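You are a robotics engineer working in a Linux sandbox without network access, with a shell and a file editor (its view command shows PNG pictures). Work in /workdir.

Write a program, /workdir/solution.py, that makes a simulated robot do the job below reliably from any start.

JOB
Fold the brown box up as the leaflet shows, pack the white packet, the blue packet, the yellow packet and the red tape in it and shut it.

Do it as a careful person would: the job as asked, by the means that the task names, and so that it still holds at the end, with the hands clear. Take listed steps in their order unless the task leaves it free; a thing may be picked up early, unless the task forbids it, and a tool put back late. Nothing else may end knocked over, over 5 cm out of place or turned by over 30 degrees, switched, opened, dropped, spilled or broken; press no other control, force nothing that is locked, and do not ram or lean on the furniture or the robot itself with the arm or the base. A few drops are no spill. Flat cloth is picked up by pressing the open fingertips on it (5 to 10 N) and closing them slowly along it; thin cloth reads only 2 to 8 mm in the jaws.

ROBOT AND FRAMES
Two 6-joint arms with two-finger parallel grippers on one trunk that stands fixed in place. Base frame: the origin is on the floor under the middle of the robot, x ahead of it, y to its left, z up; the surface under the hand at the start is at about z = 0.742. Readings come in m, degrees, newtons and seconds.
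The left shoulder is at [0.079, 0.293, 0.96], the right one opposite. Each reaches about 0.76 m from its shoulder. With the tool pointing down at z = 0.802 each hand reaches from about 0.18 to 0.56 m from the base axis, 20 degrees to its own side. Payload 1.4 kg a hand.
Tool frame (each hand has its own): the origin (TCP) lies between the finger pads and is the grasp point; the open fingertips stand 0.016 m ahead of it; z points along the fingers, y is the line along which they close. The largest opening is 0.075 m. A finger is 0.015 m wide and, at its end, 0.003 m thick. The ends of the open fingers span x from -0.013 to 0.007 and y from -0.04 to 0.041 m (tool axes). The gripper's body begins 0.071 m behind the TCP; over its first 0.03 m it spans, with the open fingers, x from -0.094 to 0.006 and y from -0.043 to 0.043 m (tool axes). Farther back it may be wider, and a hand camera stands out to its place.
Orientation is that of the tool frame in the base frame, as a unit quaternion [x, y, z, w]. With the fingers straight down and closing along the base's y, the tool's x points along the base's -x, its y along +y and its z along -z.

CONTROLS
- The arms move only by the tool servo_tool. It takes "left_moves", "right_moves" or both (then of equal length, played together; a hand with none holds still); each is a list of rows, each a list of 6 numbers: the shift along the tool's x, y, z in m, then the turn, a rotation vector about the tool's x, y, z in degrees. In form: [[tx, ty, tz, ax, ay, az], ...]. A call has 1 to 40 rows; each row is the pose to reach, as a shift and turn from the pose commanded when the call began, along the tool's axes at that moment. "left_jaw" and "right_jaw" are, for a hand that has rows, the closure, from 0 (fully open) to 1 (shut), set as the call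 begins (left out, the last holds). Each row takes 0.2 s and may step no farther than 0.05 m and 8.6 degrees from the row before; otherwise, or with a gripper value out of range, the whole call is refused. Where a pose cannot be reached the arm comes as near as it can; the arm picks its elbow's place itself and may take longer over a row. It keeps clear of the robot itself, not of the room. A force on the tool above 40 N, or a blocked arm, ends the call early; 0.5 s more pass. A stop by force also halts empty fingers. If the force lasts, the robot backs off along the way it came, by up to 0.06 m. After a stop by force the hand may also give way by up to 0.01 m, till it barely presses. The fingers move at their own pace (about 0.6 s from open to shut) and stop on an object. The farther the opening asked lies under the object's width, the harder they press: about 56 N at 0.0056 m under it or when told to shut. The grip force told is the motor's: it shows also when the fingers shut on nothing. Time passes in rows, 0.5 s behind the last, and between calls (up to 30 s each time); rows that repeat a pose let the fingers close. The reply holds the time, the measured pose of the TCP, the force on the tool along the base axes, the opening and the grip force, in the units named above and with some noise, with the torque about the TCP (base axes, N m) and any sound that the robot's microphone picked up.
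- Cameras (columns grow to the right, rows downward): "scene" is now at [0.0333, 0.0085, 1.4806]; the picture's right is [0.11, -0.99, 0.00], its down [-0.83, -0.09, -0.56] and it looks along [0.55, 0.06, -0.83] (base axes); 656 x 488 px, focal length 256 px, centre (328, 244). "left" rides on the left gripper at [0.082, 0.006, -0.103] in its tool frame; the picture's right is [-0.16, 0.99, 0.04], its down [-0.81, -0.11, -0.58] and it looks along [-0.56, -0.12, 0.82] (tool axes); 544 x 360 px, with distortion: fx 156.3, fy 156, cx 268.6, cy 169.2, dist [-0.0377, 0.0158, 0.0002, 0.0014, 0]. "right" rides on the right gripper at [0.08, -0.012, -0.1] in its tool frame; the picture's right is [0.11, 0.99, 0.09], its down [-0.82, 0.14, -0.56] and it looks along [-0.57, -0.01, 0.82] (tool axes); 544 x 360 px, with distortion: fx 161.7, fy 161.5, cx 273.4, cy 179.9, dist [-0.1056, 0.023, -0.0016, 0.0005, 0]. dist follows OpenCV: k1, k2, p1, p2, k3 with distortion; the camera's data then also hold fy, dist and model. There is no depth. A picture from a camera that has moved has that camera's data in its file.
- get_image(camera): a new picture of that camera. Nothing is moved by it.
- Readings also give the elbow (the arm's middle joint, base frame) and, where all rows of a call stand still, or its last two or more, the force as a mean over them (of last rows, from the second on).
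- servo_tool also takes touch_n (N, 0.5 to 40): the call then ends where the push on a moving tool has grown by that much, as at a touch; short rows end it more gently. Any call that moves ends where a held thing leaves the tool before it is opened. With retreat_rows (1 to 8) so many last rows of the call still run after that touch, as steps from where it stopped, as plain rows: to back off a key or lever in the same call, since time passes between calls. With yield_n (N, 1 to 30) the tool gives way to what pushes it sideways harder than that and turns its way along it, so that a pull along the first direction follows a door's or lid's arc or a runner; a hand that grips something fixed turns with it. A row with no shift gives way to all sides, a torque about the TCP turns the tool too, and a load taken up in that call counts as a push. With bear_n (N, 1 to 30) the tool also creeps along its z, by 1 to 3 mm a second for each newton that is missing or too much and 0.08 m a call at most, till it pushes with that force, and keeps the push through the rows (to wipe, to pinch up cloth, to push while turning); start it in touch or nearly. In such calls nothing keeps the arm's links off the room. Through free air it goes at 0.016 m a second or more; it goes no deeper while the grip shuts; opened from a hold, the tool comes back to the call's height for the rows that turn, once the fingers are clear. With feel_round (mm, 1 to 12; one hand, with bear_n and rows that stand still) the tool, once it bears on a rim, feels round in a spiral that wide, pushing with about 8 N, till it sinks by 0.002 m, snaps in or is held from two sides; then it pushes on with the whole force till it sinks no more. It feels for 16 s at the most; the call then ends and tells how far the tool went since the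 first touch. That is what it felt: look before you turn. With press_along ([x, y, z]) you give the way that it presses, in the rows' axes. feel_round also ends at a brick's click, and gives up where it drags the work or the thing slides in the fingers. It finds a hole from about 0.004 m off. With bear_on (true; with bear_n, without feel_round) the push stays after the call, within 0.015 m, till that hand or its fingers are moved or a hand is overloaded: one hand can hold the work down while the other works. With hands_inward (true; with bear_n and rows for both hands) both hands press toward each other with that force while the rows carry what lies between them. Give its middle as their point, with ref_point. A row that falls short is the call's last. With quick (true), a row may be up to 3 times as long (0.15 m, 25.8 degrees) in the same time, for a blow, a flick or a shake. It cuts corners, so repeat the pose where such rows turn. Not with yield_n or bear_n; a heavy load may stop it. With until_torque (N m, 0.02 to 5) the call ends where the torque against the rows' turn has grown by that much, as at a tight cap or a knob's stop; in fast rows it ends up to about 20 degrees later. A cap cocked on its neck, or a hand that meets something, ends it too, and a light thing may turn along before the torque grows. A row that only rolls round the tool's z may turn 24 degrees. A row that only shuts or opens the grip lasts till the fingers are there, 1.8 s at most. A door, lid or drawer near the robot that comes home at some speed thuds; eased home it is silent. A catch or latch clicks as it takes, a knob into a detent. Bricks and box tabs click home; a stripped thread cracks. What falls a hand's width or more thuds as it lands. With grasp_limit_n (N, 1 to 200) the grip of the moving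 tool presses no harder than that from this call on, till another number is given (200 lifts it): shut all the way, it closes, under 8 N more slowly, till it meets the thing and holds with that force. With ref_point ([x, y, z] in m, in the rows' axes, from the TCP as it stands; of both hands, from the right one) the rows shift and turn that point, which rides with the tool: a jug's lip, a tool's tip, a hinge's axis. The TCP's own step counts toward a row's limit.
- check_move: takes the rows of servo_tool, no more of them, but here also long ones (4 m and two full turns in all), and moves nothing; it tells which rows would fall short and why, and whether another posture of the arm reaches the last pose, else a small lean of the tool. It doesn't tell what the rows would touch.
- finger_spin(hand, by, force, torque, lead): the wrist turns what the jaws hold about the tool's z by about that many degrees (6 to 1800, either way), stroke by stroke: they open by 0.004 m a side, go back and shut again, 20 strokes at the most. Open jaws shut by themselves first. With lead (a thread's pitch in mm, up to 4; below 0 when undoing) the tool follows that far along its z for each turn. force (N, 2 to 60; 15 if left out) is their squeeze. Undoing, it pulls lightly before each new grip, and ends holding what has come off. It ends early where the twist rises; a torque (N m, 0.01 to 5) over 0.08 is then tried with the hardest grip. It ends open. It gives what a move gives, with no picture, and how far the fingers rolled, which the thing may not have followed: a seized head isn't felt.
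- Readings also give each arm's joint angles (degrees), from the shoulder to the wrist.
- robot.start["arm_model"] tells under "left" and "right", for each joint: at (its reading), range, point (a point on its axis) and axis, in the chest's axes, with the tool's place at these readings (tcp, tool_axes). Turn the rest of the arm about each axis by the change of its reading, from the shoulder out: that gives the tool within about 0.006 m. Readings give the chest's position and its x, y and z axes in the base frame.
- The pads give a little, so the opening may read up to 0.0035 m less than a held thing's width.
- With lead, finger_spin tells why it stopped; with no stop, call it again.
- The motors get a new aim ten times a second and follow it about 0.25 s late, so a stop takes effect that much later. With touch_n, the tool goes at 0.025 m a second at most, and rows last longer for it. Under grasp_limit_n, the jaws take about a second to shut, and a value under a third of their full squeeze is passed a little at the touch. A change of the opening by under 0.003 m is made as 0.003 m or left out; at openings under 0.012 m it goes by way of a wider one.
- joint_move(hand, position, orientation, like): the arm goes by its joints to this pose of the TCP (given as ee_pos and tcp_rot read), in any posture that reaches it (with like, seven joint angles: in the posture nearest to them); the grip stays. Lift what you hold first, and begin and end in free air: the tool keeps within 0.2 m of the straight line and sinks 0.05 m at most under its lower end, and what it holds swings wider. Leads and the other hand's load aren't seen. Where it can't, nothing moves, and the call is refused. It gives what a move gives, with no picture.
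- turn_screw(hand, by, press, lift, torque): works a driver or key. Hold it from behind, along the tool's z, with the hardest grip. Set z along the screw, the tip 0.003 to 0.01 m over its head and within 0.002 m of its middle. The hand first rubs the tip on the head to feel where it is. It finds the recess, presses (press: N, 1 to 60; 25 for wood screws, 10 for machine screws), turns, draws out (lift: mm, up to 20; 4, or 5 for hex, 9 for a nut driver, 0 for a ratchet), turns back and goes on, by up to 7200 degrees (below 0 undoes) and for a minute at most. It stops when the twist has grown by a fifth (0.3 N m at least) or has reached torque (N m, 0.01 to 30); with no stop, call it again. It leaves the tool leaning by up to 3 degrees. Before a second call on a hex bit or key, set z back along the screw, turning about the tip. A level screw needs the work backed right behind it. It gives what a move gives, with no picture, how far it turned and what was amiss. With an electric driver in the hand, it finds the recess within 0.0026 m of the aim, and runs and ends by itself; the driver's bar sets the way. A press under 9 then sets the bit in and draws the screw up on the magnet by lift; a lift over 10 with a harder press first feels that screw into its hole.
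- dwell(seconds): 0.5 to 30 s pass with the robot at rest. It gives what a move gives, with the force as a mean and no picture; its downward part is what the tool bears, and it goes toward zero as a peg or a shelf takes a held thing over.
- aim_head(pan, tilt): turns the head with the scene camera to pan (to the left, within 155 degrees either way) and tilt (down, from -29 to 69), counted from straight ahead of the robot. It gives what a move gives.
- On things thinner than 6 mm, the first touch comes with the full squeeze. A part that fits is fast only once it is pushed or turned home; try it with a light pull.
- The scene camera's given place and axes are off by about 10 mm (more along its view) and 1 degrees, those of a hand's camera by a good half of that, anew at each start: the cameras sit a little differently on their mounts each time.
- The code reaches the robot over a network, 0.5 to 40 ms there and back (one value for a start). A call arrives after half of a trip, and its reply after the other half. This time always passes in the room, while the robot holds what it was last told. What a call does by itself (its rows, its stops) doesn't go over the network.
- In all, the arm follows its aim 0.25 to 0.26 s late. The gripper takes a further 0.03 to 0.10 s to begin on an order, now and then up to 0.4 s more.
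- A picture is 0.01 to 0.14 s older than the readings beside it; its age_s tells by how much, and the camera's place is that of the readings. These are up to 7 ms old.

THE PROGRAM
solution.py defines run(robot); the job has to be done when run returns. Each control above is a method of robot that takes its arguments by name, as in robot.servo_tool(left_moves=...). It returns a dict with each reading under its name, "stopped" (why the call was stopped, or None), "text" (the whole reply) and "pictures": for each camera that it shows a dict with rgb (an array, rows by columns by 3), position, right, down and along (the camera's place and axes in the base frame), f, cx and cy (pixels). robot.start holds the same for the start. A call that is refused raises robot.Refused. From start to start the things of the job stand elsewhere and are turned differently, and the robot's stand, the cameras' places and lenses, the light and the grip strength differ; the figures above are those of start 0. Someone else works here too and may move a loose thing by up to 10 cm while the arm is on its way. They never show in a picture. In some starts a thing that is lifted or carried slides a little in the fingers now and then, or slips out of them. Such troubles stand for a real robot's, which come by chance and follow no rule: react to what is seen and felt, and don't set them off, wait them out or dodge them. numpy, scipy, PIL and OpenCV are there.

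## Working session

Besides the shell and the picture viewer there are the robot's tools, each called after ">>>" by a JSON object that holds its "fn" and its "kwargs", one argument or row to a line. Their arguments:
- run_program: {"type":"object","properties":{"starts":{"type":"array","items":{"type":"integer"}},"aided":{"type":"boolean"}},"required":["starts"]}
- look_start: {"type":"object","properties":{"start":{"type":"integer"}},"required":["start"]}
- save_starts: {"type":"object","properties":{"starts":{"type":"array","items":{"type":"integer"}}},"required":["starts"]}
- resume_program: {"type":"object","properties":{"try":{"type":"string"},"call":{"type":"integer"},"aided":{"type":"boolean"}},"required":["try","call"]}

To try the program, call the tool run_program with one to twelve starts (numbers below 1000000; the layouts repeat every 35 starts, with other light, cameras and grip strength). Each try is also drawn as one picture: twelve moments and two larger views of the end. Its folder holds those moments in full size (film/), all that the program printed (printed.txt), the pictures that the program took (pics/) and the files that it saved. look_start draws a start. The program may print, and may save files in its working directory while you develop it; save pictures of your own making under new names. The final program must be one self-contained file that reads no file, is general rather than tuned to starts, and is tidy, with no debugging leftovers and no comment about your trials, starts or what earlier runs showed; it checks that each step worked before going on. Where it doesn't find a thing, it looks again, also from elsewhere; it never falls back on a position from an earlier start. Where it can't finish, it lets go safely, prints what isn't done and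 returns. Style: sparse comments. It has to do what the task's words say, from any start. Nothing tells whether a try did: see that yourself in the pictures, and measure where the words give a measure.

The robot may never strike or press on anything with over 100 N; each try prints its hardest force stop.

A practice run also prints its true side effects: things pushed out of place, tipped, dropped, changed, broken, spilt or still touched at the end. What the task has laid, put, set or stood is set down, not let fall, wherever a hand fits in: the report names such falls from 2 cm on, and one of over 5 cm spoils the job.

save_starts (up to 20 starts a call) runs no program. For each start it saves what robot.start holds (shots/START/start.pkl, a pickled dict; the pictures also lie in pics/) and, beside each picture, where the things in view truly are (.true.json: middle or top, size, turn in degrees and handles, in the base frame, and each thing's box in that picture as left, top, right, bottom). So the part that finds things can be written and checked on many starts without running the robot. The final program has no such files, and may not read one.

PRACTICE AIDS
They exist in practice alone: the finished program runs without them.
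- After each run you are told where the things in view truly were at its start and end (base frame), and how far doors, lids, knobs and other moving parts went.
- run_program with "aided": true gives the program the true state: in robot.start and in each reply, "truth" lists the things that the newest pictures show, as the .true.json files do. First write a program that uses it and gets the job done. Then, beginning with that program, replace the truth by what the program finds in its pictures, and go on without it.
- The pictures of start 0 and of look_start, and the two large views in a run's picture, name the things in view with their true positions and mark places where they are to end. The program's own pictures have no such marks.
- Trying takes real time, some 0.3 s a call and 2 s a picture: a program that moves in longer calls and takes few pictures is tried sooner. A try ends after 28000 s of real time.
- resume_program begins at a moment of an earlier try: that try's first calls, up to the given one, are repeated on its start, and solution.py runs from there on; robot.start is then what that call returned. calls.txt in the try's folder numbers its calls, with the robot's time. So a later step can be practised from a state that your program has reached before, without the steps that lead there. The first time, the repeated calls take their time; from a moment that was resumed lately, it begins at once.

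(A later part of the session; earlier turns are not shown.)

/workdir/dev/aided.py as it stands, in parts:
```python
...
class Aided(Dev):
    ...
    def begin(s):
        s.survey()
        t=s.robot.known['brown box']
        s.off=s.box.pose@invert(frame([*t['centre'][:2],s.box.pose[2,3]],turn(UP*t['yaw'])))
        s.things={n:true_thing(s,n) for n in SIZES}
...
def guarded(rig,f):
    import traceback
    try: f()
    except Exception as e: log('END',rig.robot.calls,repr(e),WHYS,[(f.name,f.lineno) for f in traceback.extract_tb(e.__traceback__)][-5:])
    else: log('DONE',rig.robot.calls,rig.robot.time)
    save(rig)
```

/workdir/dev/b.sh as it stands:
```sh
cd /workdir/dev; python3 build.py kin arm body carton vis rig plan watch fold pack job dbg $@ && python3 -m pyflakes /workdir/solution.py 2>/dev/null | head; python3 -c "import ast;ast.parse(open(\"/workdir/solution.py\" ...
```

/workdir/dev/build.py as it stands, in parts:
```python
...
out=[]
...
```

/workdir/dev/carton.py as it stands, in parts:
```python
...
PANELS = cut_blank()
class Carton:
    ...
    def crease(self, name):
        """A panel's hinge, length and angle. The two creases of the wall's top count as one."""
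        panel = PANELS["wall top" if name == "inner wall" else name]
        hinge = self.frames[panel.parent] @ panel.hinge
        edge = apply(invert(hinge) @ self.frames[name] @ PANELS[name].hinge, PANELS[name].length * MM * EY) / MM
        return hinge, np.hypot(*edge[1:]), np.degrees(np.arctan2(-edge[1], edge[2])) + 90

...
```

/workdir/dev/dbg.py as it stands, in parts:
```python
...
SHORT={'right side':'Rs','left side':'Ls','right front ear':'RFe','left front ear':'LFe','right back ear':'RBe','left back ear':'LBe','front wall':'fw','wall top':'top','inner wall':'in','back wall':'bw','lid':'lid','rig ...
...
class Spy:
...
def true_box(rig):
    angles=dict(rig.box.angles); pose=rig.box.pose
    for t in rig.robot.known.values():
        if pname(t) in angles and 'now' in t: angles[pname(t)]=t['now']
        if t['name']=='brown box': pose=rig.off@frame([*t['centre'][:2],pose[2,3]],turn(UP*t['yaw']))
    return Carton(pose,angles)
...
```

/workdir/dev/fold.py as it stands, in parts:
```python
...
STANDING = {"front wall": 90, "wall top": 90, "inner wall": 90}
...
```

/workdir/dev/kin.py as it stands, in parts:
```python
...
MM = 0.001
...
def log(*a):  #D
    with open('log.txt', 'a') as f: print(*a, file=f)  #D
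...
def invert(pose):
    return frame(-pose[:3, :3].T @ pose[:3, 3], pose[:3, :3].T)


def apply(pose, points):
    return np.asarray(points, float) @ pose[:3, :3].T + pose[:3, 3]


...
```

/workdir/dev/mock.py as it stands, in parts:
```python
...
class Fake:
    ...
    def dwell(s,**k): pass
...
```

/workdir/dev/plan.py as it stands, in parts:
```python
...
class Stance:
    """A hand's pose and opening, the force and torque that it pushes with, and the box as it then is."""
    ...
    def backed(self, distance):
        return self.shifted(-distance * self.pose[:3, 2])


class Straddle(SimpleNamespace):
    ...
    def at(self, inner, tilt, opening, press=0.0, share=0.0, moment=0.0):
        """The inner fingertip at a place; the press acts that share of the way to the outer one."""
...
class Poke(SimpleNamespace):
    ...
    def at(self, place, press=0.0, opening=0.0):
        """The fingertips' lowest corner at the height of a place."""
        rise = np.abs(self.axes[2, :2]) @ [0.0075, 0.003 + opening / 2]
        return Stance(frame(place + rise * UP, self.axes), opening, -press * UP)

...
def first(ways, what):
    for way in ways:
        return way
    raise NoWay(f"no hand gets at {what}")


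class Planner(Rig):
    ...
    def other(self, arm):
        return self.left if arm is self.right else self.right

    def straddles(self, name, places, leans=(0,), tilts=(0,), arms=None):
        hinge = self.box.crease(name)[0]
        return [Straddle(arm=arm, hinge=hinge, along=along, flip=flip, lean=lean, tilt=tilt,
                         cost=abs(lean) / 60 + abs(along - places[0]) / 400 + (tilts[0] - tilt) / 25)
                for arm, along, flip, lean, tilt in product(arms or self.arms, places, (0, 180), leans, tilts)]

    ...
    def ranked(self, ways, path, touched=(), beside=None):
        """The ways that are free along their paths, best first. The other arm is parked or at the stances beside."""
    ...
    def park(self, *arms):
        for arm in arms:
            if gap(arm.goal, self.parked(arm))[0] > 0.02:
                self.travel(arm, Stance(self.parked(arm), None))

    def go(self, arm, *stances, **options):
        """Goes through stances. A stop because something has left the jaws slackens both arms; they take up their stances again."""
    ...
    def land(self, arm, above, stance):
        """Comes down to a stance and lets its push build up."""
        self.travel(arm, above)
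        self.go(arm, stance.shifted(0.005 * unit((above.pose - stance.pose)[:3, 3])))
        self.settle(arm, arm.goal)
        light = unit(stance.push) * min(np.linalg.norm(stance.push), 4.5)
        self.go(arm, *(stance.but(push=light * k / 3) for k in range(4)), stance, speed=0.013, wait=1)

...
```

>>> {"fn": "run_program", "kwargs": {
  "starts": [4,21,1,3,5,7,8],
  "aided": true
}}

```text
start 4: the program ran to its end; ended at 201 s after 103 calls; force stops 0; side effects: none; picture: runs/074_start4/film.png
truly, at the start (base frame, m): brown box middle [0.393, -0.143, 0.75], turned 168.0 degrees; white packet middle [0.421, 0.098, 0.76], turned -165.0 degrees; brown box inside top [0.392, -0.144, 0.752], turned 168.0 degrees; blue packet middle [0.313, 0.122, 0.759], turned 141.0 degrees; yellow packet middle [0.442, 0.166, 0.759], turned -8.0 degrees; red tape middle [0.593, 0.143, 0.758], turned 104.0 degrees; knurled nut middle [0.405, 0.284, 0.756], turned 139.0 degrees; brown box right side middle [0.278, -0.118, 0.75], turned to 0.0 degrees (shut 90.0, open 0.0); oil bottle middle [0.404, 0.349, 0.787], turned -82.0 degrees; small buffing wheel middle [0.328, 0.301, 0.756], turned -99.0 degrees; brown box right front ear middle [0.304, 0.002, 0.75], turned to -0.0 degrees (shut 90.0, open 0.0); brown box front wall middle [0.418, -0.023, 0.75], turned to -0.0 degrees (shut 90.0, open 0.0); large buffing wheel middle [0.254, 0.286, 0.756], turned -91.0 degrees; brown box wall top middle [0.424, 0.005, 0.75], turned to -0.0 degrees (shut 90.0, open 0.0); brown box right back ear middle [0.253, -0.237, 0.75], turned to 0.0 degrees (shut 90.0, open 0.0); brown box inner wall middle [0.43, 0.033, 0.75], turned to 0.0 degrees (shut 90.0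, open 0.0)
truly, at the end (base frame, m): brown box middle [0.387, -0.174, 0.75], turned 168.0 degrees; white packet middle [0.421, 0.098, 0.76], turned -165.0 degrees; brown box inside top [0.387, -0.175, 0.752], turned 168.0 degrees; blue packet middle [0.313, 0.122, 0.759], turned 141.0 degrees; yellow packet middle [0.442, 0.166, 0.759], turned -8.0 degrees; red tape middle [0.593, 0.143, 0.758], turned 104.0 degrees; brown box inner wall middle [0.426, 0.001, 0.754], turned to 1.7 degrees (shut 90.0, open 0.0); brown box wall top middle [0.42, -0.026, 0.75], turned to 5.4 degrees (shut 90.0, open 0.0); brown box front wall middle [0.413, -0.054, 0.75], turned to -0.3 degrees (shut 90.0, open 0.0); brown box right front ear middle [0.299, -0.029, 0.752], turned to 0.0 degrees (shut 90.0, open 0.0); brown box left front ear middle [0.528, -0.079, 0.75], turned to 0.0 degrees (shut 90.0, open 0.0); brown box right side middle [0.273, -0.149, 0.752], turned to 4.3 degrees (shut 90.0, open 0.0); brown box left side middle [0.502, -0.199, 0.75], turned to 0.1 degrees (shut 90.0, open 0.0); polishing case middle [0.243, 0.525, 0.786], turned -91.0 degrees; knurled nut middle [0.405, 0.284, 0.756], turned 139.0 degrees; small buffing wheel middle [0.328, 0.301, 0.756], turned -99.0 degrees
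truly, parts that move: brown box right side turns from 90 (shut) to 0 (open) degrees: 0 at the start, 0 to 21.5 on the way, 4.3 at the end; brown box right front ear turns from 90 (shut) to 0 (open) degrees: -0 at the start, -0 to -0 on the way, 0 at the end; brown box front wall turns from 90 (shut) to 0 (open) degrees: -0 at the start, -0.3 to -0 on the way, -0.3 at the end; brown box wall top turns from 90 (shut) to 0 (open) degrees: -0 at the start, -0 to 20 on the way, 5.4 at the end; brown box right back ear turns from 90 (shut) to 0 (open) degrees: 0 at the start, 0 to 0 on the way, 0 at the end; brown box inner wall turns from 90 (shut) to 0 (open) degrees: 0 at the start, -0.1 to 15 on the way, 1.7 at the end; brown box back wall turns from 90 (shut) to 0 (open) degrees: -0 at the start, -0.1 to 0.1 on the way, 0 at the end; brown box left side turns from 90 (shut) to 0 (open) degrees: 0 at the start, 0 to 13.7 on the way, 0.1 at the end

start 21: the program ran to its end; ended at 211 s after 103 calls; force stops 1, the hardest at 40 N; side effects: none; picture: runs/074_start21/film.png
truly, at the start (base frame, m): brown box middle [0.386, -0.063, 0.75], turned 173.0 degrees; white packet middle [0.472, 0.172, 0.759], turned 78.0 degrees; brown box inside top [0.386, -0.065, 0.751], turned 173.0 degrees; blue packet middle [0.594, 0.135, 0.759], turned 65.0 degrees; yellow packet middle [0.4, 0.222, 0.758], turned -19.0 degrees; red tape middle [0.324, 0.18, 0.758], turned 21.0 degrees; brown box right side middle [0.27, -0.05, 0.75], turned to 0.0 degrees (shut 90.0, open 0.0); brown box right back ear middle [0.256, -0.171, 0.75], turned to 0.0 degrees (shut 90.0, open 0.0); brown box inner wall middle [0.407, 0.115, 0.75], turned to 0.0 degrees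 (shut 90.0, open 0.0); brown box wall top middle [0.404, 0.087, 0.75], turned to -0.0 degrees (shut 90.0, open 0.0); brown box right front ear middle [0.284, 0.072, 0.75], turned to -0.0 degrees (shut 90.0, open 0.0); brown box back wall middle [0.373, -0.185, 0.75], turned to -0.0 degrees (shut 90.0, open 0.0); brown box front wall middle [0.4, 0.058, 0.75], turned to -0.0 degrees (shut 90.0, open 0.0); small buffing wheel middle [0.301, 0.381, 0.755], turned -74.0 degrees; knurled nut middle [0.372, 0.382, 0.756], turned 108.0 degrees; large buffing wheel middle [0.226, 0.389, 0.755], turned -97.0 degrees
truly, at the end (base frame, m): brown box middle [0.398, -0.075, 0.75], turned 173.0 degrees; white packet middle [0.472, 0.172, 0.759], turned 78.0 degrees; brown box inside top [0.397, -0.077, 0.751], turned 173.0 degrees; blue packet middle [0.594, 0.135, 0.759], turned 65.0 degrees; yellow packet middle [0.4, 0.222, 0.758], turned -19.0 degrees; red tape middle [0.324, 0.18, 0.758], turned 21.0 degrees; brown box inner wall middle [0.42, 0.103, 0.752], turned to -0.2 degrees (shut 90.0, open 0.0); brown box wall top middle [0.417, 0.075, 0.75], turned to 3.9 degrees (shut 90.0, open 0.0); brown box front wall middle [0.413, 0.046, 0.75], turned to -0.0 degrees (shut 90.0, open 0.0); brown box right front ear middle [0.297, 0.061, 0.752], turned to 0.0 degrees (shut 90.0, open 0.0); brown box left front ear middle [0.529, 0.032, 0.754], turned to 0.0 degrees (shut 90.0, open 0.0); brown box right side middle [0.281, -0.06, 0.752], turned to 5.4 degrees (shut 90.0, open 0.0); brown box left side middle [0.513, -0.09, 0.754], turned to 9.1 degrees (shut 90.0, open 0.0); knurled nut middle [0.372, 0.382, 0.756], turned 108.0 degrees; small buffing wheel middle [0.301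, 0.381, 0.755], turned -74.0 degrees; brown box lid flap middle [0.353, -0.424, 0.754], turned to 10.3 degrees (shut 90.0, open 0.0)
truly, parts that move: brown box right side turns from 90 (shut) to 0 (open) degrees: 0 at the start, 0 to 22.9 on the way, 5.4 at the end; brown box right back ear turns from 90 (shut) to 0 (open) degrees: 0 at the start, 0 to 0 on the way, 0 at the end; brown box inner wall turns from 90 (shut) to 0 (open) degrees: 0 at the start, -1 to 11.3 on the way, -0.2 at the end; brown box wall top turns from 90 (shut) to 0 (open) degrees: -0 at the start, -0 to 11.3 on the way, 3.9 at the end; brown box right front ear turns from 90 (shut) to 0 (open) degrees: -0 at the start, -0 to -0 on the way, 0 at the end; brown box back wall turns from 90 (shut) to 0 (open) degrees: -0 at the start, -0.1 to -0 on the way, 0 at the end; brown box front wall turns from 90 (shut) to 0 (open) degrees: -0 at the start, -0.1 to -0 on the way, -0 at the end; brown box right lid wing turns from 90 (shut) to 0 (open) degrees: 0 at the start, 0 to 0 on the way, 0 at the end

start 1: the program ran to its end; ended at 180 s after 91 calls; force stops 0; side effects: none; picture: runs/074_start1/film.png
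truly, at the start (base frame, m): brown box middle [0.445, -0.045, 0.732], turned 166.0 degrees; white packet middle [0.323, 0.156, 0.741], turned 63.0 degrees; brown box inside top [0.444, -0.047, 0.733], turned 166.0 degrees; blue packet middle [0.549, 0.216, 0.741], turned 174.0 degrees; yellow packet middle [0.647, 0.23, 0.74], turned -1.0 degrees; red tape middle [0.444, 0.2, 0.74], turned 42.0 degrees; polishing case middle [0.203, 0.587, 0.767], turned -92.0 degrees; brown box right side middle [0.331, -0.017, 0.732], turned to 0.0 degrees (shut 90.0, open 0.0); brown box right back ear middle [0.302, -0.136, 0.732], turned to 0.0 degrees (shut 90.0, open 0.0); white polish bar middle [0.386, 0.57, 0.742], turned -81.0 degrees; small buffing wheel middle [0.371, 0.394, 0.737], turned -57.0 degrees; large buffing wheel middle [0.27, 0.316, 0.737], turned -61.0 degrees; medium buffing wheel middle [0.154, 0.323, 0.737], turned -101.0 degrees; oil bottle middle [0.438, 0.445, 0.768], turned -35.0 degrees; brown polish bar middle [0.432, 0.525, 0.742], turned -63.0 degrees; green polish bar middle [0.39, 0.629, 0.742], turned -93.0 degrees
truly, at the end (base frame, m): brown box middle [0.443, -0.058, 0.732], turned 166.0 degrees; white packet middle [0.323, 0.156, 0.741], turned 63.0 degrees; brown box inside top [0.442, -0.059, 0.733], turned 166.0 degrees; blue packet middle [0.549, 0.216, 0.741], turned 174.0 degrees; yellow packet middle [0.647, 0.23, 0.74], turned -1.0 degrees; red tape middle [0.444, 0.2, 0.74], turned 42.0 degrees; brown box inner wall middle [0.486, 0.117, 0.732], turned to -1.0 degrees (shut 90.0, open 0.0); brown box wall top middle [0.479, 0.089, 0.732], turned to 2.3 degrees (shut 90.0, open 0.0); brown box front wall middle [0.472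, 0.061, 0.732], turned to -0.0 degrees (shut 90.0, open 0.0); brown box right front ear middle [0.359, 0.089, 0.735], turned to 0.0 degrees (shut 90.0, open 0.0); brown box left front ear middle [0.586, 0.033, 0.732], turned to 0.0 degrees (shut 90.0, open 0.0); brown box right side middle [0.329, -0.03, 0.735], turned to 7.9 degrees (shut 90.0, open 0.0); knurled nut middle [0.423, 0.333, 0.738], turned 130.0 degrees; brown box left side middle [0.557, -0.086, 0.732], turned to 0.0 degrees (shut 90.0, open 0.0); large buffing wheel middle [0.27, 0.316, 0.737], turned -61.0 degrees; small buffing wheel middle [0.371, 0.394, 0.737], turned -57.0 degrees
truly, parts that move: brown box right side turns from 90 (shut) to 0 (open) degrees: 0 at the start, 0 to 21.4 on the way, 7.9 at the end; brown box right back ear turns from 90 (shut) to 0 (open) degrees: 0 at the start, 0 to 0 on the way, 0 at the end; brown box right front ear turns from 90 (shut) to 0 (open) degrees: -0 at the start, -0 to -0 on the way, 0 at the end; brown box back wall turns from 90 (shut) to 0 (open) degrees: -0 at the start, -0 to -0 on the way, -0 at the end; brown box right lid wing turns from 90 (shut) to 0 (open) degrees: 0 at the start, 0 to 0 on the way, 0 at the end; brown box front wall turns from 90 (shut) to 0 (open) degrees: -0 at the start, -0.1 to -0 on the way, -0 at the end; brown box lid flap turns from 90 (shut) to 0 (open) degrees: 0 at the start, 0 to 27.7 on the way, 9.5 at the end; brown box inner wall turns from 90 (shut) to 0 (open) degrees: -0 at the start, -1 to 10.8 on the way, -1 at the end

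start 3: the program ran to its end; ended at 139 s after 74 calls; force stops 0; side effects: none; picture: runs/074_start3/film.png
truly, at the start (base frame, m): brown box middle [0.469, -0.127, 0.742], turned -176.0 degrees; white packet middle [0.376, 0.218, 0.751], turned -180.0 degrees; brown box inside top [0.469, -0.128, 0.743], turned -176.0 degrees; blue packet middle [0.542, 0.135, 0.751], turned 23.0 degrees; yellow packet middle [0.396, 0.14, 0.75], turned -135.0 degrees; red tape middle [0.661, 0.154, 0.75], turned 43.0 degrees; polishing case middle [0.212, 0.519, 0.777], turned -85.0 degrees; brown box right side middle [0.352, -0.136, 0.742], turned to 0.0 degrees (shut 90.0, open 0.0); brown box right front ear middle [0.343, -0.014, 0.742], turned to -0.0 degrees (shut 90.0, open 0.0); white polish bar middle [0.388, 0.516, 0.752], turned -83.0 degrees; brown polish bar middle [0.403, 0.465, 0.752], turned -88.0 degrees; brown box right back ear middle [0.361, -0.257, 0.742], turned to 0.0 degrees (shut 90.0, open 0.0); oil bottle middle [0.438, 0.39, 0.778], turned -39.0 degrees; green polish bar middle [0.415, 0.577, 0.752], turned -74.0 degrees; large buffing wheel middle [0.244, 0.276, 0.747], turned -90.0 degrees; small buffing wheel middle [0.36, 0.302, 0.747], turned -87.0 degrees
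truly, at the end (base frame, m): brown box middle [0.472, -0.132, 0.742], turned -175.0 degrees; white packet middle [0.376, 0.218, 0.751], turned -180.0 degrees; brown box inside top [0.473, -0.134, 0.743], turned -175.0 degrees; blue packet middle [0.542, 0.135, 0.751], turned 23.0 degrees; yellow packet middle [0.396, 0.14, 0.75], turned -135.0 degrees; red tape middle [0.661, 0.154, 0.75], turned 43.0 degrees; brown box right side middle [0.356, -0.142, 0.744], turned to 4.9 degrees (shut 90.0, open 0.0); brown box right back ear middle [0.366, -0.263, 0.744], turned to 0.0 degrees (shut 90.0, open 0.0); brown box right front ear middle [0.346, -0.019, 0.744], turned to 0.0 degrees (shut 90.0, open 0.0); brown box back wall middle [0.482, -0.254, 0.742], turned to -0.0 degrees (shut 90.0, open 0.0); brown box front wall middle [0.463, -0.01, 0.742], turned to 0.0 degrees (shut 90.0, open 0.0); brown box wall top middle [0.461, 0.018, 0.742], turned to -0.0 degrees (shut 90.0, open 0.0); brown box inner wall middle [0.458, 0.047, 0.742], turned to -0.0 degrees (shut 90.0, open 0.0); brown box left side middle [0.589, -0.123, 0.742], turned to 0.0 degrees (shut 90.0, open 0.0); brown box right lid wing middle [0.385, -0.383, 0.743], turned to 4.4 degrees (shut 90.0, open 0.0); polishing case middle [0.212, 0.519, 0.777], turned -85.0 degrees
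truly, parts that move: brown box right side turns from 90 (shut) to 0 (open) degrees: 0 at the start, 0 to 22.9 on the way, 4.9 at the end; brown box right front ear turns from 90 (shut) to 0 (open) degrees: -0 at the start, -0 to -0 on the way, 0 at the end; brown box right back ear turns from 90 (shut) to 0 (open) degrees: 0 at the start, 0 to 0 on the way, 0 at the end; brown box front wall turns from 90 (shut) to 0 (open) degrees: -0 at the start, -0 to -0 on the way, 0 at the end; brown box wall top turns from 90 (shut) to 0 (open) degrees: -0 at the start, -0 to -0 on the way, -0 at the end; brown box back wall turns from 90 (shut) to 0 (open) degrees: -0 at the start, -0.1 to -0 on the way, -0 at the end; brown box inner wall turns from 90 (shut) to 0 (open) degrees: 0 at the start, 0 to 0 on the way, -0 at the end; brown box right lid wing turns from 90 (shut) to 0 (open) degrees: 0 at the start, 0 to 16.4 on the way, 4.4 at the end

start 5: the program ran to its end; ended at 185 s after 89 calls; force stops 0; side effects: none; picture: runs/074_start5/film.png
truly, at the start (base frame, m): brown box middle [0.421, -0.077, 0.745], turned 163.0 degrees; white packet middle [0.515, 0.177, 0.754], turned 179.0 degrees; brown box inside top [0.42, -0.079, 0.746], turned 163.0 degrees; blue packet middle [0.367, 0.182, 0.754], turned -46.0 degrees; yellow packet middle [0.616, 0.233, 0.753], turned 89.0 degrees; red tape middle [0.442, 0.253, 0.753], turned -165.0 degrees; brown box right side middle [0.309, -0.043, 0.745], turned to 0.0 degrees (shut 90.0, open 0.0); brown box right back ear middle [0.273, -0.16, 0.745], turned to 0.0 degrees (shut 90.0, open 0.0); brown box right front ear middle [0.344, 0.074, 0.745], turned to -0.0 degrees (shut 90.0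, open 0.0); brown box back wall middle [0.385, -0.194, 0.745], turned to -0.0 degrees (shut 90.0, open 0.0); large buffing wheel middle [0.293, 0.37, 0.75], turned -107.0 degrees; brown box front wall middle [0.456, 0.04, 0.745], turned to -0.0 degrees (shut 90.0, open 0.0); small buffing wheel middle [0.36, 0.387, 0.75], turned -89.0 degrees; knurled nut middle [0.425, 0.366, 0.751], turned 128.0 degrees; brown box right lid wing middle [0.247, -0.278, 0.745], turned to 0.0 degrees (shut 90.0, open 0.0); brown box inner wall middle [0.473, 0.094, 0.745], turned to -0.0 degrees (shut 90.0, open 0.0)
truly, at the end (base frame, m): brown box middle [0.421, -0.077, 0.745], turned 163.0 degrees; white packet middle [0.515, 0.177, 0.754], turned 179.0 degrees; brown box inside top [0.421, -0.079, 0.746], turned 163.0 degrees; blue packet middle [0.367, 0.182, 0.754], turned -46.0 degrees; yellow packet middle [0.616, 0.233, 0.753], turned 89.0 degrees; red tape middle [0.442, 0.253, 0.753], turned -165.0 degrees; brown box inner wall middle [0.474, 0.095, 0.746], turned to 1.9 degrees (shut 90.0, open 0.0); brown box wall top middle [0.466, 0.067, 0.745], turned to 0.6 degrees (shut 90.0, open 0.0); brown box front wall middle [0.457, 0.04, 0.745], turned to -0.0 degrees (shut 90.0, open 0.0); brown box right front ear middle [0.346, 0.075, 0.745], turned to 0.0 degrees (shut 90.0, open 0.0); brown box left front ear middle [0.569, 0.006, 0.745], turned to 0.0 degrees (shut 90.0, open 0.0); brown box right side middle [0.31, -0.043, 0.745], turned to 0.1 degrees (shut 90.0, open 0.0); brown box left side middle [0.533, -0.112, 0.745], turned to 0.0 degrees (shut 90.0, open 0.0); knurled nut middle [0.425, 0.366, 0.751], turned 128.0 degrees; small buffing wheel middle [0.36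, 0.387, 0.75], turned -89.0 degrees; brown box lid flap middle [0.318, -0.413, 0.747], turned to 7.1 degrees (shut 90.0, open 0.0)
truly, parts that move: brown box right side turns from 90 (shut) to 0 (open) degrees: 0 at the start, 0 to 0.1 on the way, 0.1 at the end; brown box right back ear turns from 90 (shut) to 0 (open) degrees: 0 at the start, 0 to 0 on the way, 0 at the end; brown box right front ear turns from 90 (shut) to 0 (open) degrees: -0 at the start, -0 to -0 on the way, 0 at the end; brown box back wall turns from 90 (shut) to 0 (open) degrees: -0 at the start, -0.1 to -0 on the way, -0 at the end; brown box front wall turns from 90 (shut) to 0 (open) degrees: -0 at the start, -0.1 to -0 on the way, -0 at the end; brown box right lid wing turns from 90 (shut) to 0 (open) degrees: 0 at the start, 0 to 0 on the way, 0 at the end; brown box inner wall turns from 90 (shut) to 0 (open) degrees: -0 at the start, -0 to 11.4 on the way, 1.9 at the end; brown box wall top turns from 90 (shut) to 0 (open) degrees: -0 at the start, -0 to 11.2 on the way, 0.6 at the end

start 7: the program ran to its end; ended at 166 s after 85 calls; force stops 0; side effects: none; picture: runs/074_start7/film.png
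truly, at the start (base frame, m): brown box middle [0.437, -0.133, 0.744], turned -179.0 degrees; white packet middle [0.591, 0.182, 0.753], turned 20.0 degrees; brown box inside top [0.437, -0.135, 0.745], turned -179.0 degrees; blue packet middle [0.31, 0.245, 0.753], turned -163.0 degrees; yellow packet middle [0.42, 0.249, 0.752], turned 176.0 degrees; red tape middle [0.32, 0.164, 0.752], turned 24.0 degrees; brown box right side middle [0.32, -0.136, 0.744], turned to 0.0 degrees (shut 90.0, open 0.0); brown box right front ear middle [0.317, -0.013, 0.744], turned to -0.0 degrees (shut 90.0, open 0.0); brown box front wall middle [0.434, -0.011, 0.744], turned to -0.0 degrees (shut 90.0, open 0.0); small buffing wheel middle [0.365, 0.368, 0.749], turned -85.0 degrees; brown box right back ear middle [0.323, -0.257, 0.744], turned to 0.0 degrees (shut 90.0, open 0.0); brown box wall top middle [0.434, 0.018, 0.744], turned to -0.0 degrees (shut 90.0, open 0.0); brown box inner wall middle [0.433, 0.047, 0.744], turned to 0.0 degrees (shut 90.0, open 0.0); large buffing wheel middle [0.258, 0.369, 0.749], turned -103.0 degrees; brown box back wall middle [0.44, -0.255, 0.744], turned to -0.0 degrees (shut 90.0, open 0.0); knurled nut middle [0.443, 0.423, 0.75], turned 97.0 degrees
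truly, at the end (base frame, m): brown box middle [0.441, -0.132, 0.744], turned -179.0 degrees; white packet middle [0.591, 0.182, 0.753], turned 20.0 degrees; brown box inside top [0.441, -0.134, 0.745], turned -179.0 degrees; blue packet middle [0.31, 0.245, 0.753], turned -163.0 degrees; yellow packet middle [0.42, 0.249, 0.752], turned 176.0 degrees; red tape middle [0.32, 0.164, 0.752], turned 24.0 degrees; brown box right side middle [0.325, -0.135, 0.749], turned to 11.9 degrees (shut 90.0, open 0.0); brown box right back ear middle [0.328, -0.257, 0.749], turned to 0.0 degrees (shut 90.0, open 0.0); brown box right front ear middle [0.322, -0.012, 0.749], turned to 0.0 degrees (shut 90.0, open 0.0); brown box back wall middle [0.444, -0.255, 0.744], turned to 0.0 degrees (shut 90.0, open 0.0); brown box front wall middle [0.439, -0.01, 0.744], turned to 0.0 degrees (shut 90.0, open 0.0); brown box wall top middle [0.438, 0.019, 0.744], turned to -0.0 degrees (shut 90.0, open 0.0); brown box inner wall middle [0.437, 0.047, 0.744], turned to -0.0 degrees (shut 90.0, open 0.0); brown box left side middle [0.559, -0.13, 0.744], turned to 0.0 degrees (shut 90.0, open 0.0); brown box right lid wing middle [0.34, -0.377, 0.744], turned to 0.1 degrees (shut 90.0, open 0.0); brown box left back ear middle [0.561, -0.251, 0.744], turned to 0.1 degrees (shut 90.0, open 0.0)
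truly, parts that move: brown box right side turns from 90 (shut) to 0 (open) degrees: 0 at the start, 0 to 34.1 on the way, 11.9 at the end; brown box right front ear turns from 90 (shut) to 0 (open) degrees: -0 at the start, -0 to -0 on the way, 0 at the end; brown box front wall turns from 90 (shut) to 0 (open) degrees: -0 at the start, -0 to -0 on the way, 0 at the end; brown box right back ear turns from 90 (shut) to 0 (open) degrees: 0 at the start, 0 to 0 on the way, 0 at the end; brown box wall top turns from 90 (shut) to 0 (open) degrees: -0 at the start, -0 to -0 on the way, -0 at the end; brown box inner wall turns from 90 (shut) to 0 (open) degrees: 0 at the start, 0 to 0 on the way, -0 at the end; brown box back wall turns from 90 (shut) to 0 (open) degrees: -0 at the start, -0.1 to 0.1 on the way, 0 at the end; brown box left side turns from 90 (shut) to 0 (open) degrees: 0 at the start, 0 to 0 on the way, 0 at the end

start 8: the program ran to its end; ended at 151 s after 76 calls; force stops 0; side effects: none; picture: runs/074_start8/film.png
truly, at the start (base frame, m): brown box middle [0.487, -0.079, 0.742], turned 177.0 degrees; white packet middle [0.372, 0.233, 0.751], turned -66.0 degrees; brown box inside top [0.487, -0.081, 0.743], turned 177.0 degrees; blue packet middle [0.368, 0.155, 0.751], turned -19.0 degrees; yellow packet middle [0.555, 0.274, 0.75], turned 45.0 degrees; red tape middle [0.577, 0.193, 0.75], turned -51.0 degrees; brown box right side middle [0.37, -0.072, 0.742], turned to 0.0 degrees (shut 90.0, open 0.0); brown box right front ear middle [0.378, 0.05, 0.742], turned to -0.0 degrees (shut 90.0, open 0.0); brown box right back ear middle [0.364, -0.194, 0.742], turned to 0.0 degrees (shut 90.0, open 0.0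); polishing case middle [0.305, 0.602, 0.777], turned -90.0 degrees; medium buffing wheel middle [0.211, 0.359, 0.747], turned -81.0 degrees; brown box front wall middle [0.495, 0.043, 0.742], turned to -0.0 degrees (shut 90.0, open 0.0); large buffing wheel middle [0.311, 0.354, 0.747], turned -104.0 degrees; brown box wall top middle [0.496, 0.072, 0.742], turned to -0.0 degrees (shut 90.0, open 0.0); brown box back wall middle [0.48, -0.201, 0.742], turned to -0.0 degrees (shut 90.0, open 0.0); brown box inner wall middle [0.498, 0.1, 0.742], turned to 0.0 degrees (shut 90.0, open 0.0)
truly, at the end (base frame, m): brown box middle [0.494, -0.073, 0.742], turned 178.0 degrees; white packet middle [0.372, 0.233, 0.751], turned -66.0 degrees; brown box inside top [0.494, -0.075, 0.743], turned 178.0 degrees; blue packet middle [0.368, 0.155, 0.751], turned -19.0 degrees; yellow packet middle [0.555, 0.274, 0.75], turned 45.0 degrees; red tape middle [0.577, 0.193, 0.75], turned -51.0 degrees; brown box right side middle [0.377, -0.068, 0.744], turned to 3.9 degrees (shut 90.0, open 0.0); brown box right back ear middle [0.372, -0.19, 0.744], turned to 0.0 degrees (shut 90.0, open 0.0); brown box back wall middle [0.488, -0.196, 0.742], turned to 0.0 degrees (shut 90.0, open 0.0); brown box right front ear middle [0.382, 0.054, 0.744], turned to 0.0 degrees (shut 90.0, open 0.0); brown box front wall middle [0.499, 0.049, 0.742], turned to 0.1 degrees (shut 90.0, open 0.0); brown box right lid wing middle [0.377, -0.311, 0.745], turned to 9.3 degrees (shut 90.0, open 0.0); brown box wall top middle [0.5, 0.078, 0.742], turned to -0.0 degrees (shut 90.0, open 0.0); brown box lid middle [0.483, -0.312, 0.742], turned to -0.0 degrees (shut 90.0, open 0.0); brown box left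 side middle [0.611, -0.078, 0.742], turned to -0.0 degrees (shut 90.0, open 0.0); brown box inner wall middle [0.502, 0.106, 0.742], turned to -0.0 degrees (shut 90.0, open 0.0)
truly, parts that move: brown box right side turns from 90 (shut) to 0 (open) degrees: 0 at the start, 0 to 4.8 on the way, 3.9 at the end; brown box right front ear turns from 90 (shut) to 0 (open) degrees: -0 at the start, -0 to -0 on the way, 0 at the end; brown box right back ear turns from 90 (shut) to 0 (open) degrees: 0 at the start, 0 to 0 on the way, 0 at the end; brown box front wall turns from 90 (shut) to 0 (open) degrees: -0 at the start, -0 to 0.1 on the way, 0.1 at the end; brown box wall top turns from 90 (shut) to 0 (open) degrees: -0 at the start, -0 to -0 on the way, -0 at the end; brown box back wall turns from 90 (shut) to 0 (open) degrees: -0 at the start, -0 to 0.1 on the way, 0 at the end; brown box inner wall turns from 90 (shut) to 0 (open) degrees: 0 at the start, 0 to 0 on the way, -0 at the end; brown box right lid wing turns from 90 (shut) to 0 (open) degrees: 0 at the start, 0 to 27 on the way, 9.3 at the end
```

```bash
cd /workdir/runs; for d in 074*; do echo == $d; cat $d/log.txt | cut -c1-260; done | head -330
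```

```text
== 074_start1
grip 44.2 42.0
left side noway
Lw r S 20 sq: a0 i-21,1 dz-2.1 o65 g16 F24 | 15: a0 i-21,1 dz13.8 o54 g0 F21 | 28: a0 i-21,1 dz23.6 o50 g0 F22 | h: a0 i-21,1 dz23.6 o50 g0 F22 | rest 0
flap r S 16 sq: a0 i-24,0 dz-2.4 o65 g15 F23 | 15: a28 i-24,1 dz16.9 o63 g11 F22 | 28: a13 i-23,2 dz23.1 o50 g0 F24 | h: a13 i-23,2 dz23.1 o50 g0 F24 | rest 9
right wing noway
Rs r S 20 sq: a0 i-15,1 dz-2.6 o65 g17 F23 | 15: a21 i-9,2 dz15.8 o58 g10 F28 | 28: a9 i-8,3 dz24.2 o49 g0 F24 | h: a9 i-8,3 dz24.2 o49 g0 F24 | rest 8
in l S 16 sq: a0 i-10,1 dz-2.6 o66 g15 F23 | 15: a21 i-10,2 dz16.4 o64 g10 F25 | 28: a2 i-6,3 dz24.8 o52 g0 F24 | h: a2 i-6,3 dz24.8 o52 g0 F24 | rest 1
DONE 91 180.2
== 074_start21
grip 38.3 37.9
Ls r S 16 sq: a0 i-15,1 dz-2.2 o68 g14 F25 | 4: a9 i-14,-0 dz5.1 o68 g12 F22 | 8: a14 i-15,0 dz9.6 o67 g10 F22 | 15: a23 i-16,0 dz17.1 o66 g12 F22 | 28: a12 i-17,0 dz23.7 o52 g0 F22 | h: a12 i-17,0 dz23.7 o52 g0 F22 | rest 9
Lw r S 20 sq: a0 i-25,-0 dz-1.7 o65 g17 F20 | 15: a27 i-25,0 dz16.8 o61 g10 F20 | 28: a11 i-23,1 dz24.0 o50 g0 F18 | h: a11 i-23,1 dz24.0 o50 g0 F18 | rest 9
flap r S 16 sq: a0 i-24,-0 dz-2.6 o66 g14 F21 | 15: a27 i-24,1 dz16.0 o64 g11 F20 | 28: a14 i-24,1 dz22.7 o50 g0 F21 | h: a14 i-24,1 dz22.7 o50 g0 F21 | rest 10
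right wing noway
  # 86 servo_tool stopped in row 1 (right hand): the force on the tool passed its limit at 40 N (the readings are from after the stop); th []
Rs r S 20 sq: a0 i-15,0 dz-2.9 o64 g16 F22 | 15: a23 i-13,0 dz16.3 o61 g12 F22 | STOP rest 5
in l S 16 sq: a0 i-10,4 dz-2.6 o66 g12 F24 | 15: a21 i-9,5 dz17.0 o64 g13 F27 | 28: a5 i-3,6 dz22.9 o48 g0 F24 | h: a5 i-3,6 dz22.9 o48 g0 F24 | rest 4
DONE 103 211.1
== 074_start3
grip 42.4 44.4
left side noway
left wing noway
flap r S 16 sq: a0 i-23,4 dz-2.5 o66 g11 F24 | 15: a27 i-23,4 dz16.7 o63 g12 F23 | 28: a15 i-22,5 dz23.0 o49 g0 F23 | h: a15 i-22,5 dz23.0 o49 g0 F23 | rest 11
Rw r S 12 sq: a0 i-21,1 dz-2.4 o66 g8 F23 | 4: a10 i-20,1 dz5.3 o65 g11 F24 | 8: a16 i-22,2 dz9.2 o64 g9 F26 | 15: a5 i-24,3 dz12.5 o51 g0 F24 | h: a5 i-24,3 dz12.5 o51 g0 F24 | rest 4
Rs r S 20 sq: a0 i-15,2 dz-3.0 o63 g17 F24 | 15: a23 i-16,4 dz16.3 o62 g17 F28 | 28: a6 i-11,5 dz23.0 o49 g0 F24 | h: a6 i-11,5 dz23.0 o49 g0 F24 | rest 5
inner wall noway
DONE 74 139.3
== 074_start4
grip 42.5 40.5
Ls r S 16 sq: a0 i-15,2 dz-2.9 o67 g16 F24 | 4: a8 i-15,2 dz4.7 o66 g14 F25 | 8: a14 i-14,2 dz9.3 o66 g12 F25 | 15: a0 i-13,2 dz12.4 o50 g0 F24 | 28: a0 i-15,2 dz22.9 o49 g0 F23 | h: a0 i-15,2 dz22.9 o49 g0 F23 | rest 0
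Lw r S 20 sq: a1 i-23,3 dz-2.1 o68 g16 F25 | 15: a0 i-23,3 dz14.6 o57 g0 F23 | 28: a0 i-24,3 dz23.0 o50 g0 F23 | h: a0 i-24,3 dz23.0 o50 g0 F23 | rest 0
flap r S 16 sq: a0 i-23,3 dz-2.4 o66 g15 F25 | 15: a26 i-23,3 dz16.0 o64 g12 F25 | 28: a13 i-23,3 dz23.5 o50 g0 F26 | h: a13 i-23,3 dz23.5 o50 g0 F26 | rest 9
right wing noway
Rs r S 20 sq: a0 i-17,1 dz-2.6 o64 g17 F24 | 15: a21 i-11,2 dz16.1 o58 g9 F24 | 28: a5 i-8,3 dz24.7 o50 g0 F21 | h: a5 i-8,3 dz24.7 o50 g0 F21 | rest 4
in r S 16 sq: a0 i-11,2 dz-2.7 o67 g16 F23 | 15: a21 i-4,3 dz16.7 o59 g6 F19 | 28: a33 i-2,2 dz26.9 o55 g6 F20 | h: a33 i-2,2 dz26.9 o55 g6 F20 | rest 7
DONE 103 200.6
== 074_start5
grip 44.2 42.5
left side noway
Lw r S 20 sq: a0 i-24,2 dz-2.5 o67 g17 F24 | 15: a1 i-23,1 dz12.0 o50 g0 F22 | 28: a1 i-24,2 dz23.3 o49 g0 F20 | h: a1 i-24,2 dz23.3 o49 g0 F20 | rest 1
flap r S 16 sq: a0 i-24,1 dz-2.7 o65 g17 F23 | 15: a28 i-24,2 dz16.9 o63 g14 F24 | 28: a9 i-19,3 dz23.9 o51 g0 F22 | h: a9 i-19,3 dz23.9 o51 g0 F22 | rest 7
right wing noway
Rs r S 20 sq: a0 i-16,2 dz-3.1 o72 g16 F26 | 15: a0 i-14,3 dz12.8 o52 g0 F24 | 28: a0 i-14,3 dz24.1 o50 g0 F27 | h: a0 i-14,3 dz24.1 o50 g0 F27 | rest 0
in l S 16 sq: a0 i-10,3 dz-2.8 o66 g13 F26 | 15: a21 i-10,4 dz16.8 o64 g15 F25 | 28: a5 i-4,5 dz26.9 o56 g0 F26 | h: a3 i-4,5 dz26.9 o56 g0 F26 | rest 2
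DONE 89 184.5
== 074_start7
grip 43.7 36.7
left side noway
Lw r S 20 sq: a0 i-26,3 dz-2.1 o65 g17 F24 | 15: a6 i-27,2 dz12.3 o49 g0 F22 | 28: a6 i-26,3 dz23.5 o49 g0 F21 | h: a6 i-26,3 dz23.5 o49 g0 F21 | rest 5
flap r S 16 sq: a0 i-24,3 dz-3.6 o69 g12 F23 | 15: a1 i-23,3 dz12.0 o50 g0 F23 | 28: a1 i-23,3 dz22.3 o49 g0 F25 | h: a1 i-23,3 dz22.3 o49 g0 F25 | rest 0
Rw r S 12 sq: a0 i-20,-1 dz-2.1 o63 g16 F22 | 4: a10 i-21,0 dz5.2 o63 g13 F24 | 8: a0 i-20,0 dz8.5 o57 g0 F24 | 15: a0 i-22,2 dz13.0 o50 g0 F26 | h: a0 i-22,2 dz13.0 o50 g0 F26 | rest 0
Rs r S 20 sq: a0 i-15,1 dz-2.9 o63 g16 F24 | 15: a22 i-9,2 dz15.8 o57 g10 F26 | 28: a34 i-3,3 dz25.9 o52 g6 F24 | h: a34 i-3,3 dz25.9 o52 g5 F24 | rest 12
inner wall noway
DONE 85 165.7
== 074_start8
grip 39.1 39.7
left side noway
left wing noway
flap r S 16 sq: a0 i-23,4 dz-2.4 o65 g14 F24 | 15: a28 i-23,4 dz17.0 o63 g13 F25 | 28: a45 i-21,5 dz27.6 o58 g7 F25 | h: a45 i-21,5 dz27.6 o58 g7 F25 | rest 18
Rw r S 12 sq: a0 i-19,2 dz-2.4 o63 g14 F24 | 4: a10 i-21,3 dz4.7 o62 g12 F25 | 8: a16 i-22,3 dz8.9 o62 g10 F25 | 15: a27 i-21,4 dz16.2 o60 g13 F26 | h: a27 i-21,4 dz16.2 o60 g12 F26 | rest 9
Rs r S 20 sq: a0 i-13,3 dz-2.9 o63 g17 F25 | 15: a5 i-10,4 dz13.4 o52 g0 F26 | 28: a5 i-9,6 dz24.2 o49 g0 F26 | h: a5 i-9,6 dz24.2 o49 g0 F26 | rest 4
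inner wall noway
DONE 76 150.6
```

```bash
cd /workdir/dev; cat > x3.py <<'E'
from aided import *
def first_stroke(s,name,S,p,resend,leans,single=False):
    _, length, angle = s.box.crease(name); pin=(-p,1.5); press=24; W=length+p
    def path(way):
        st=way.at(pin,-2.5,W+8,press,.12); return [st.backed(.025),st,st.backed(.07),way.at(pin,26,W-3,press)]
    try: way=first(s.ranked(s.straddles(name,(0,-22,22,-40,40),leans),path,STANDING if name in STANDING else {name,PANELS[name].parent}),name)
    except NoWay: return log(name,'noway')
    arm=way.arm; out=[]
    def rec(full=False):
        B=true_box(s); f=apply(invert(B.crease(name)[0])@arm.pose,[[0,arm.opening/2,0],[0,-arm.opening/2,0]])[:,1:]*1000; f=f[np.argsort(f[:,0])]
        out.append(f"{B.crease(name)[2]:.0f}/{arm.opening*1000:.1f}/{s.robot.reply[arm.name+'_grip_force']:.0f}"+full*f"(i{f[0,0]:.0f} dz{f[1,1]-f[0,1]:.1f})")
        return s.robot.reply[arm.name+'_grip_force']>1
    s.park(s.other(arm))
    try:
        s.land(arm,*way.path[:2])
        s.go(arm,way.at(pin,-2.5,W,press,.08),jaws={arm:(W-12)*MM},grasp_limit_n=S,wait=6); rec(True)
        T=[-2.5,-1,1,4,7,10,13,16,19,22,25,28]; at=lambda t:way.at(pin,t,W-1-t/10,press,0,.003*t)
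        if single: s.go(arm,*[at(t) for a,b in zip(T,T[1:]) for t in np.linspace(a,b,4)[1:]],jaws=None); t=28
        else:
          for a,t in zip(T,T[1:]):
            s.go(arm,at((a+t)/2),at(t),jaws={arm:(W-12)*MM} if resend else None)
            if not rec(): break
        s.robot.dwell(seconds=5); rec(True); w=arm.opening*1000
        s.go(arm,way.at(pin,0,w,8),jaws=None); s.go(arm,way.at(pin,0,W+8,0),grasp_limit_n=200)
    except Failed: out.append('STOP'); s.go(arm,Stance(arm.goal,.075),grasp_limit_n=200)
    s.go(arm,way.path[2]); s.box=true_box(s)
    log(SHORT[name],arm.name[0],f'S{S} p{p} r{resend} L{way.lean}',*out,'rest %.0f'%s.box.crease(name)[2])
def run(robot):
    s=Aided(Spy(robot)); s.begin(); open('log.txt','w')
    def work():
        for a in (('left side',15,8,0,(14,-14,24,-24)),('left wing',15,8,0,(0,14,-14,24,-24)),('flap',15,22,0,(0,),True),('right wing',15,8,1,(0,)),('right side',15,16,1,(0,)),('inner wall',15,8,0,(14,-14),True)): first_stroke(s,*a)
    guarded(s,work)
E
bash b.sh aided x3
```

```text
(no output)
```

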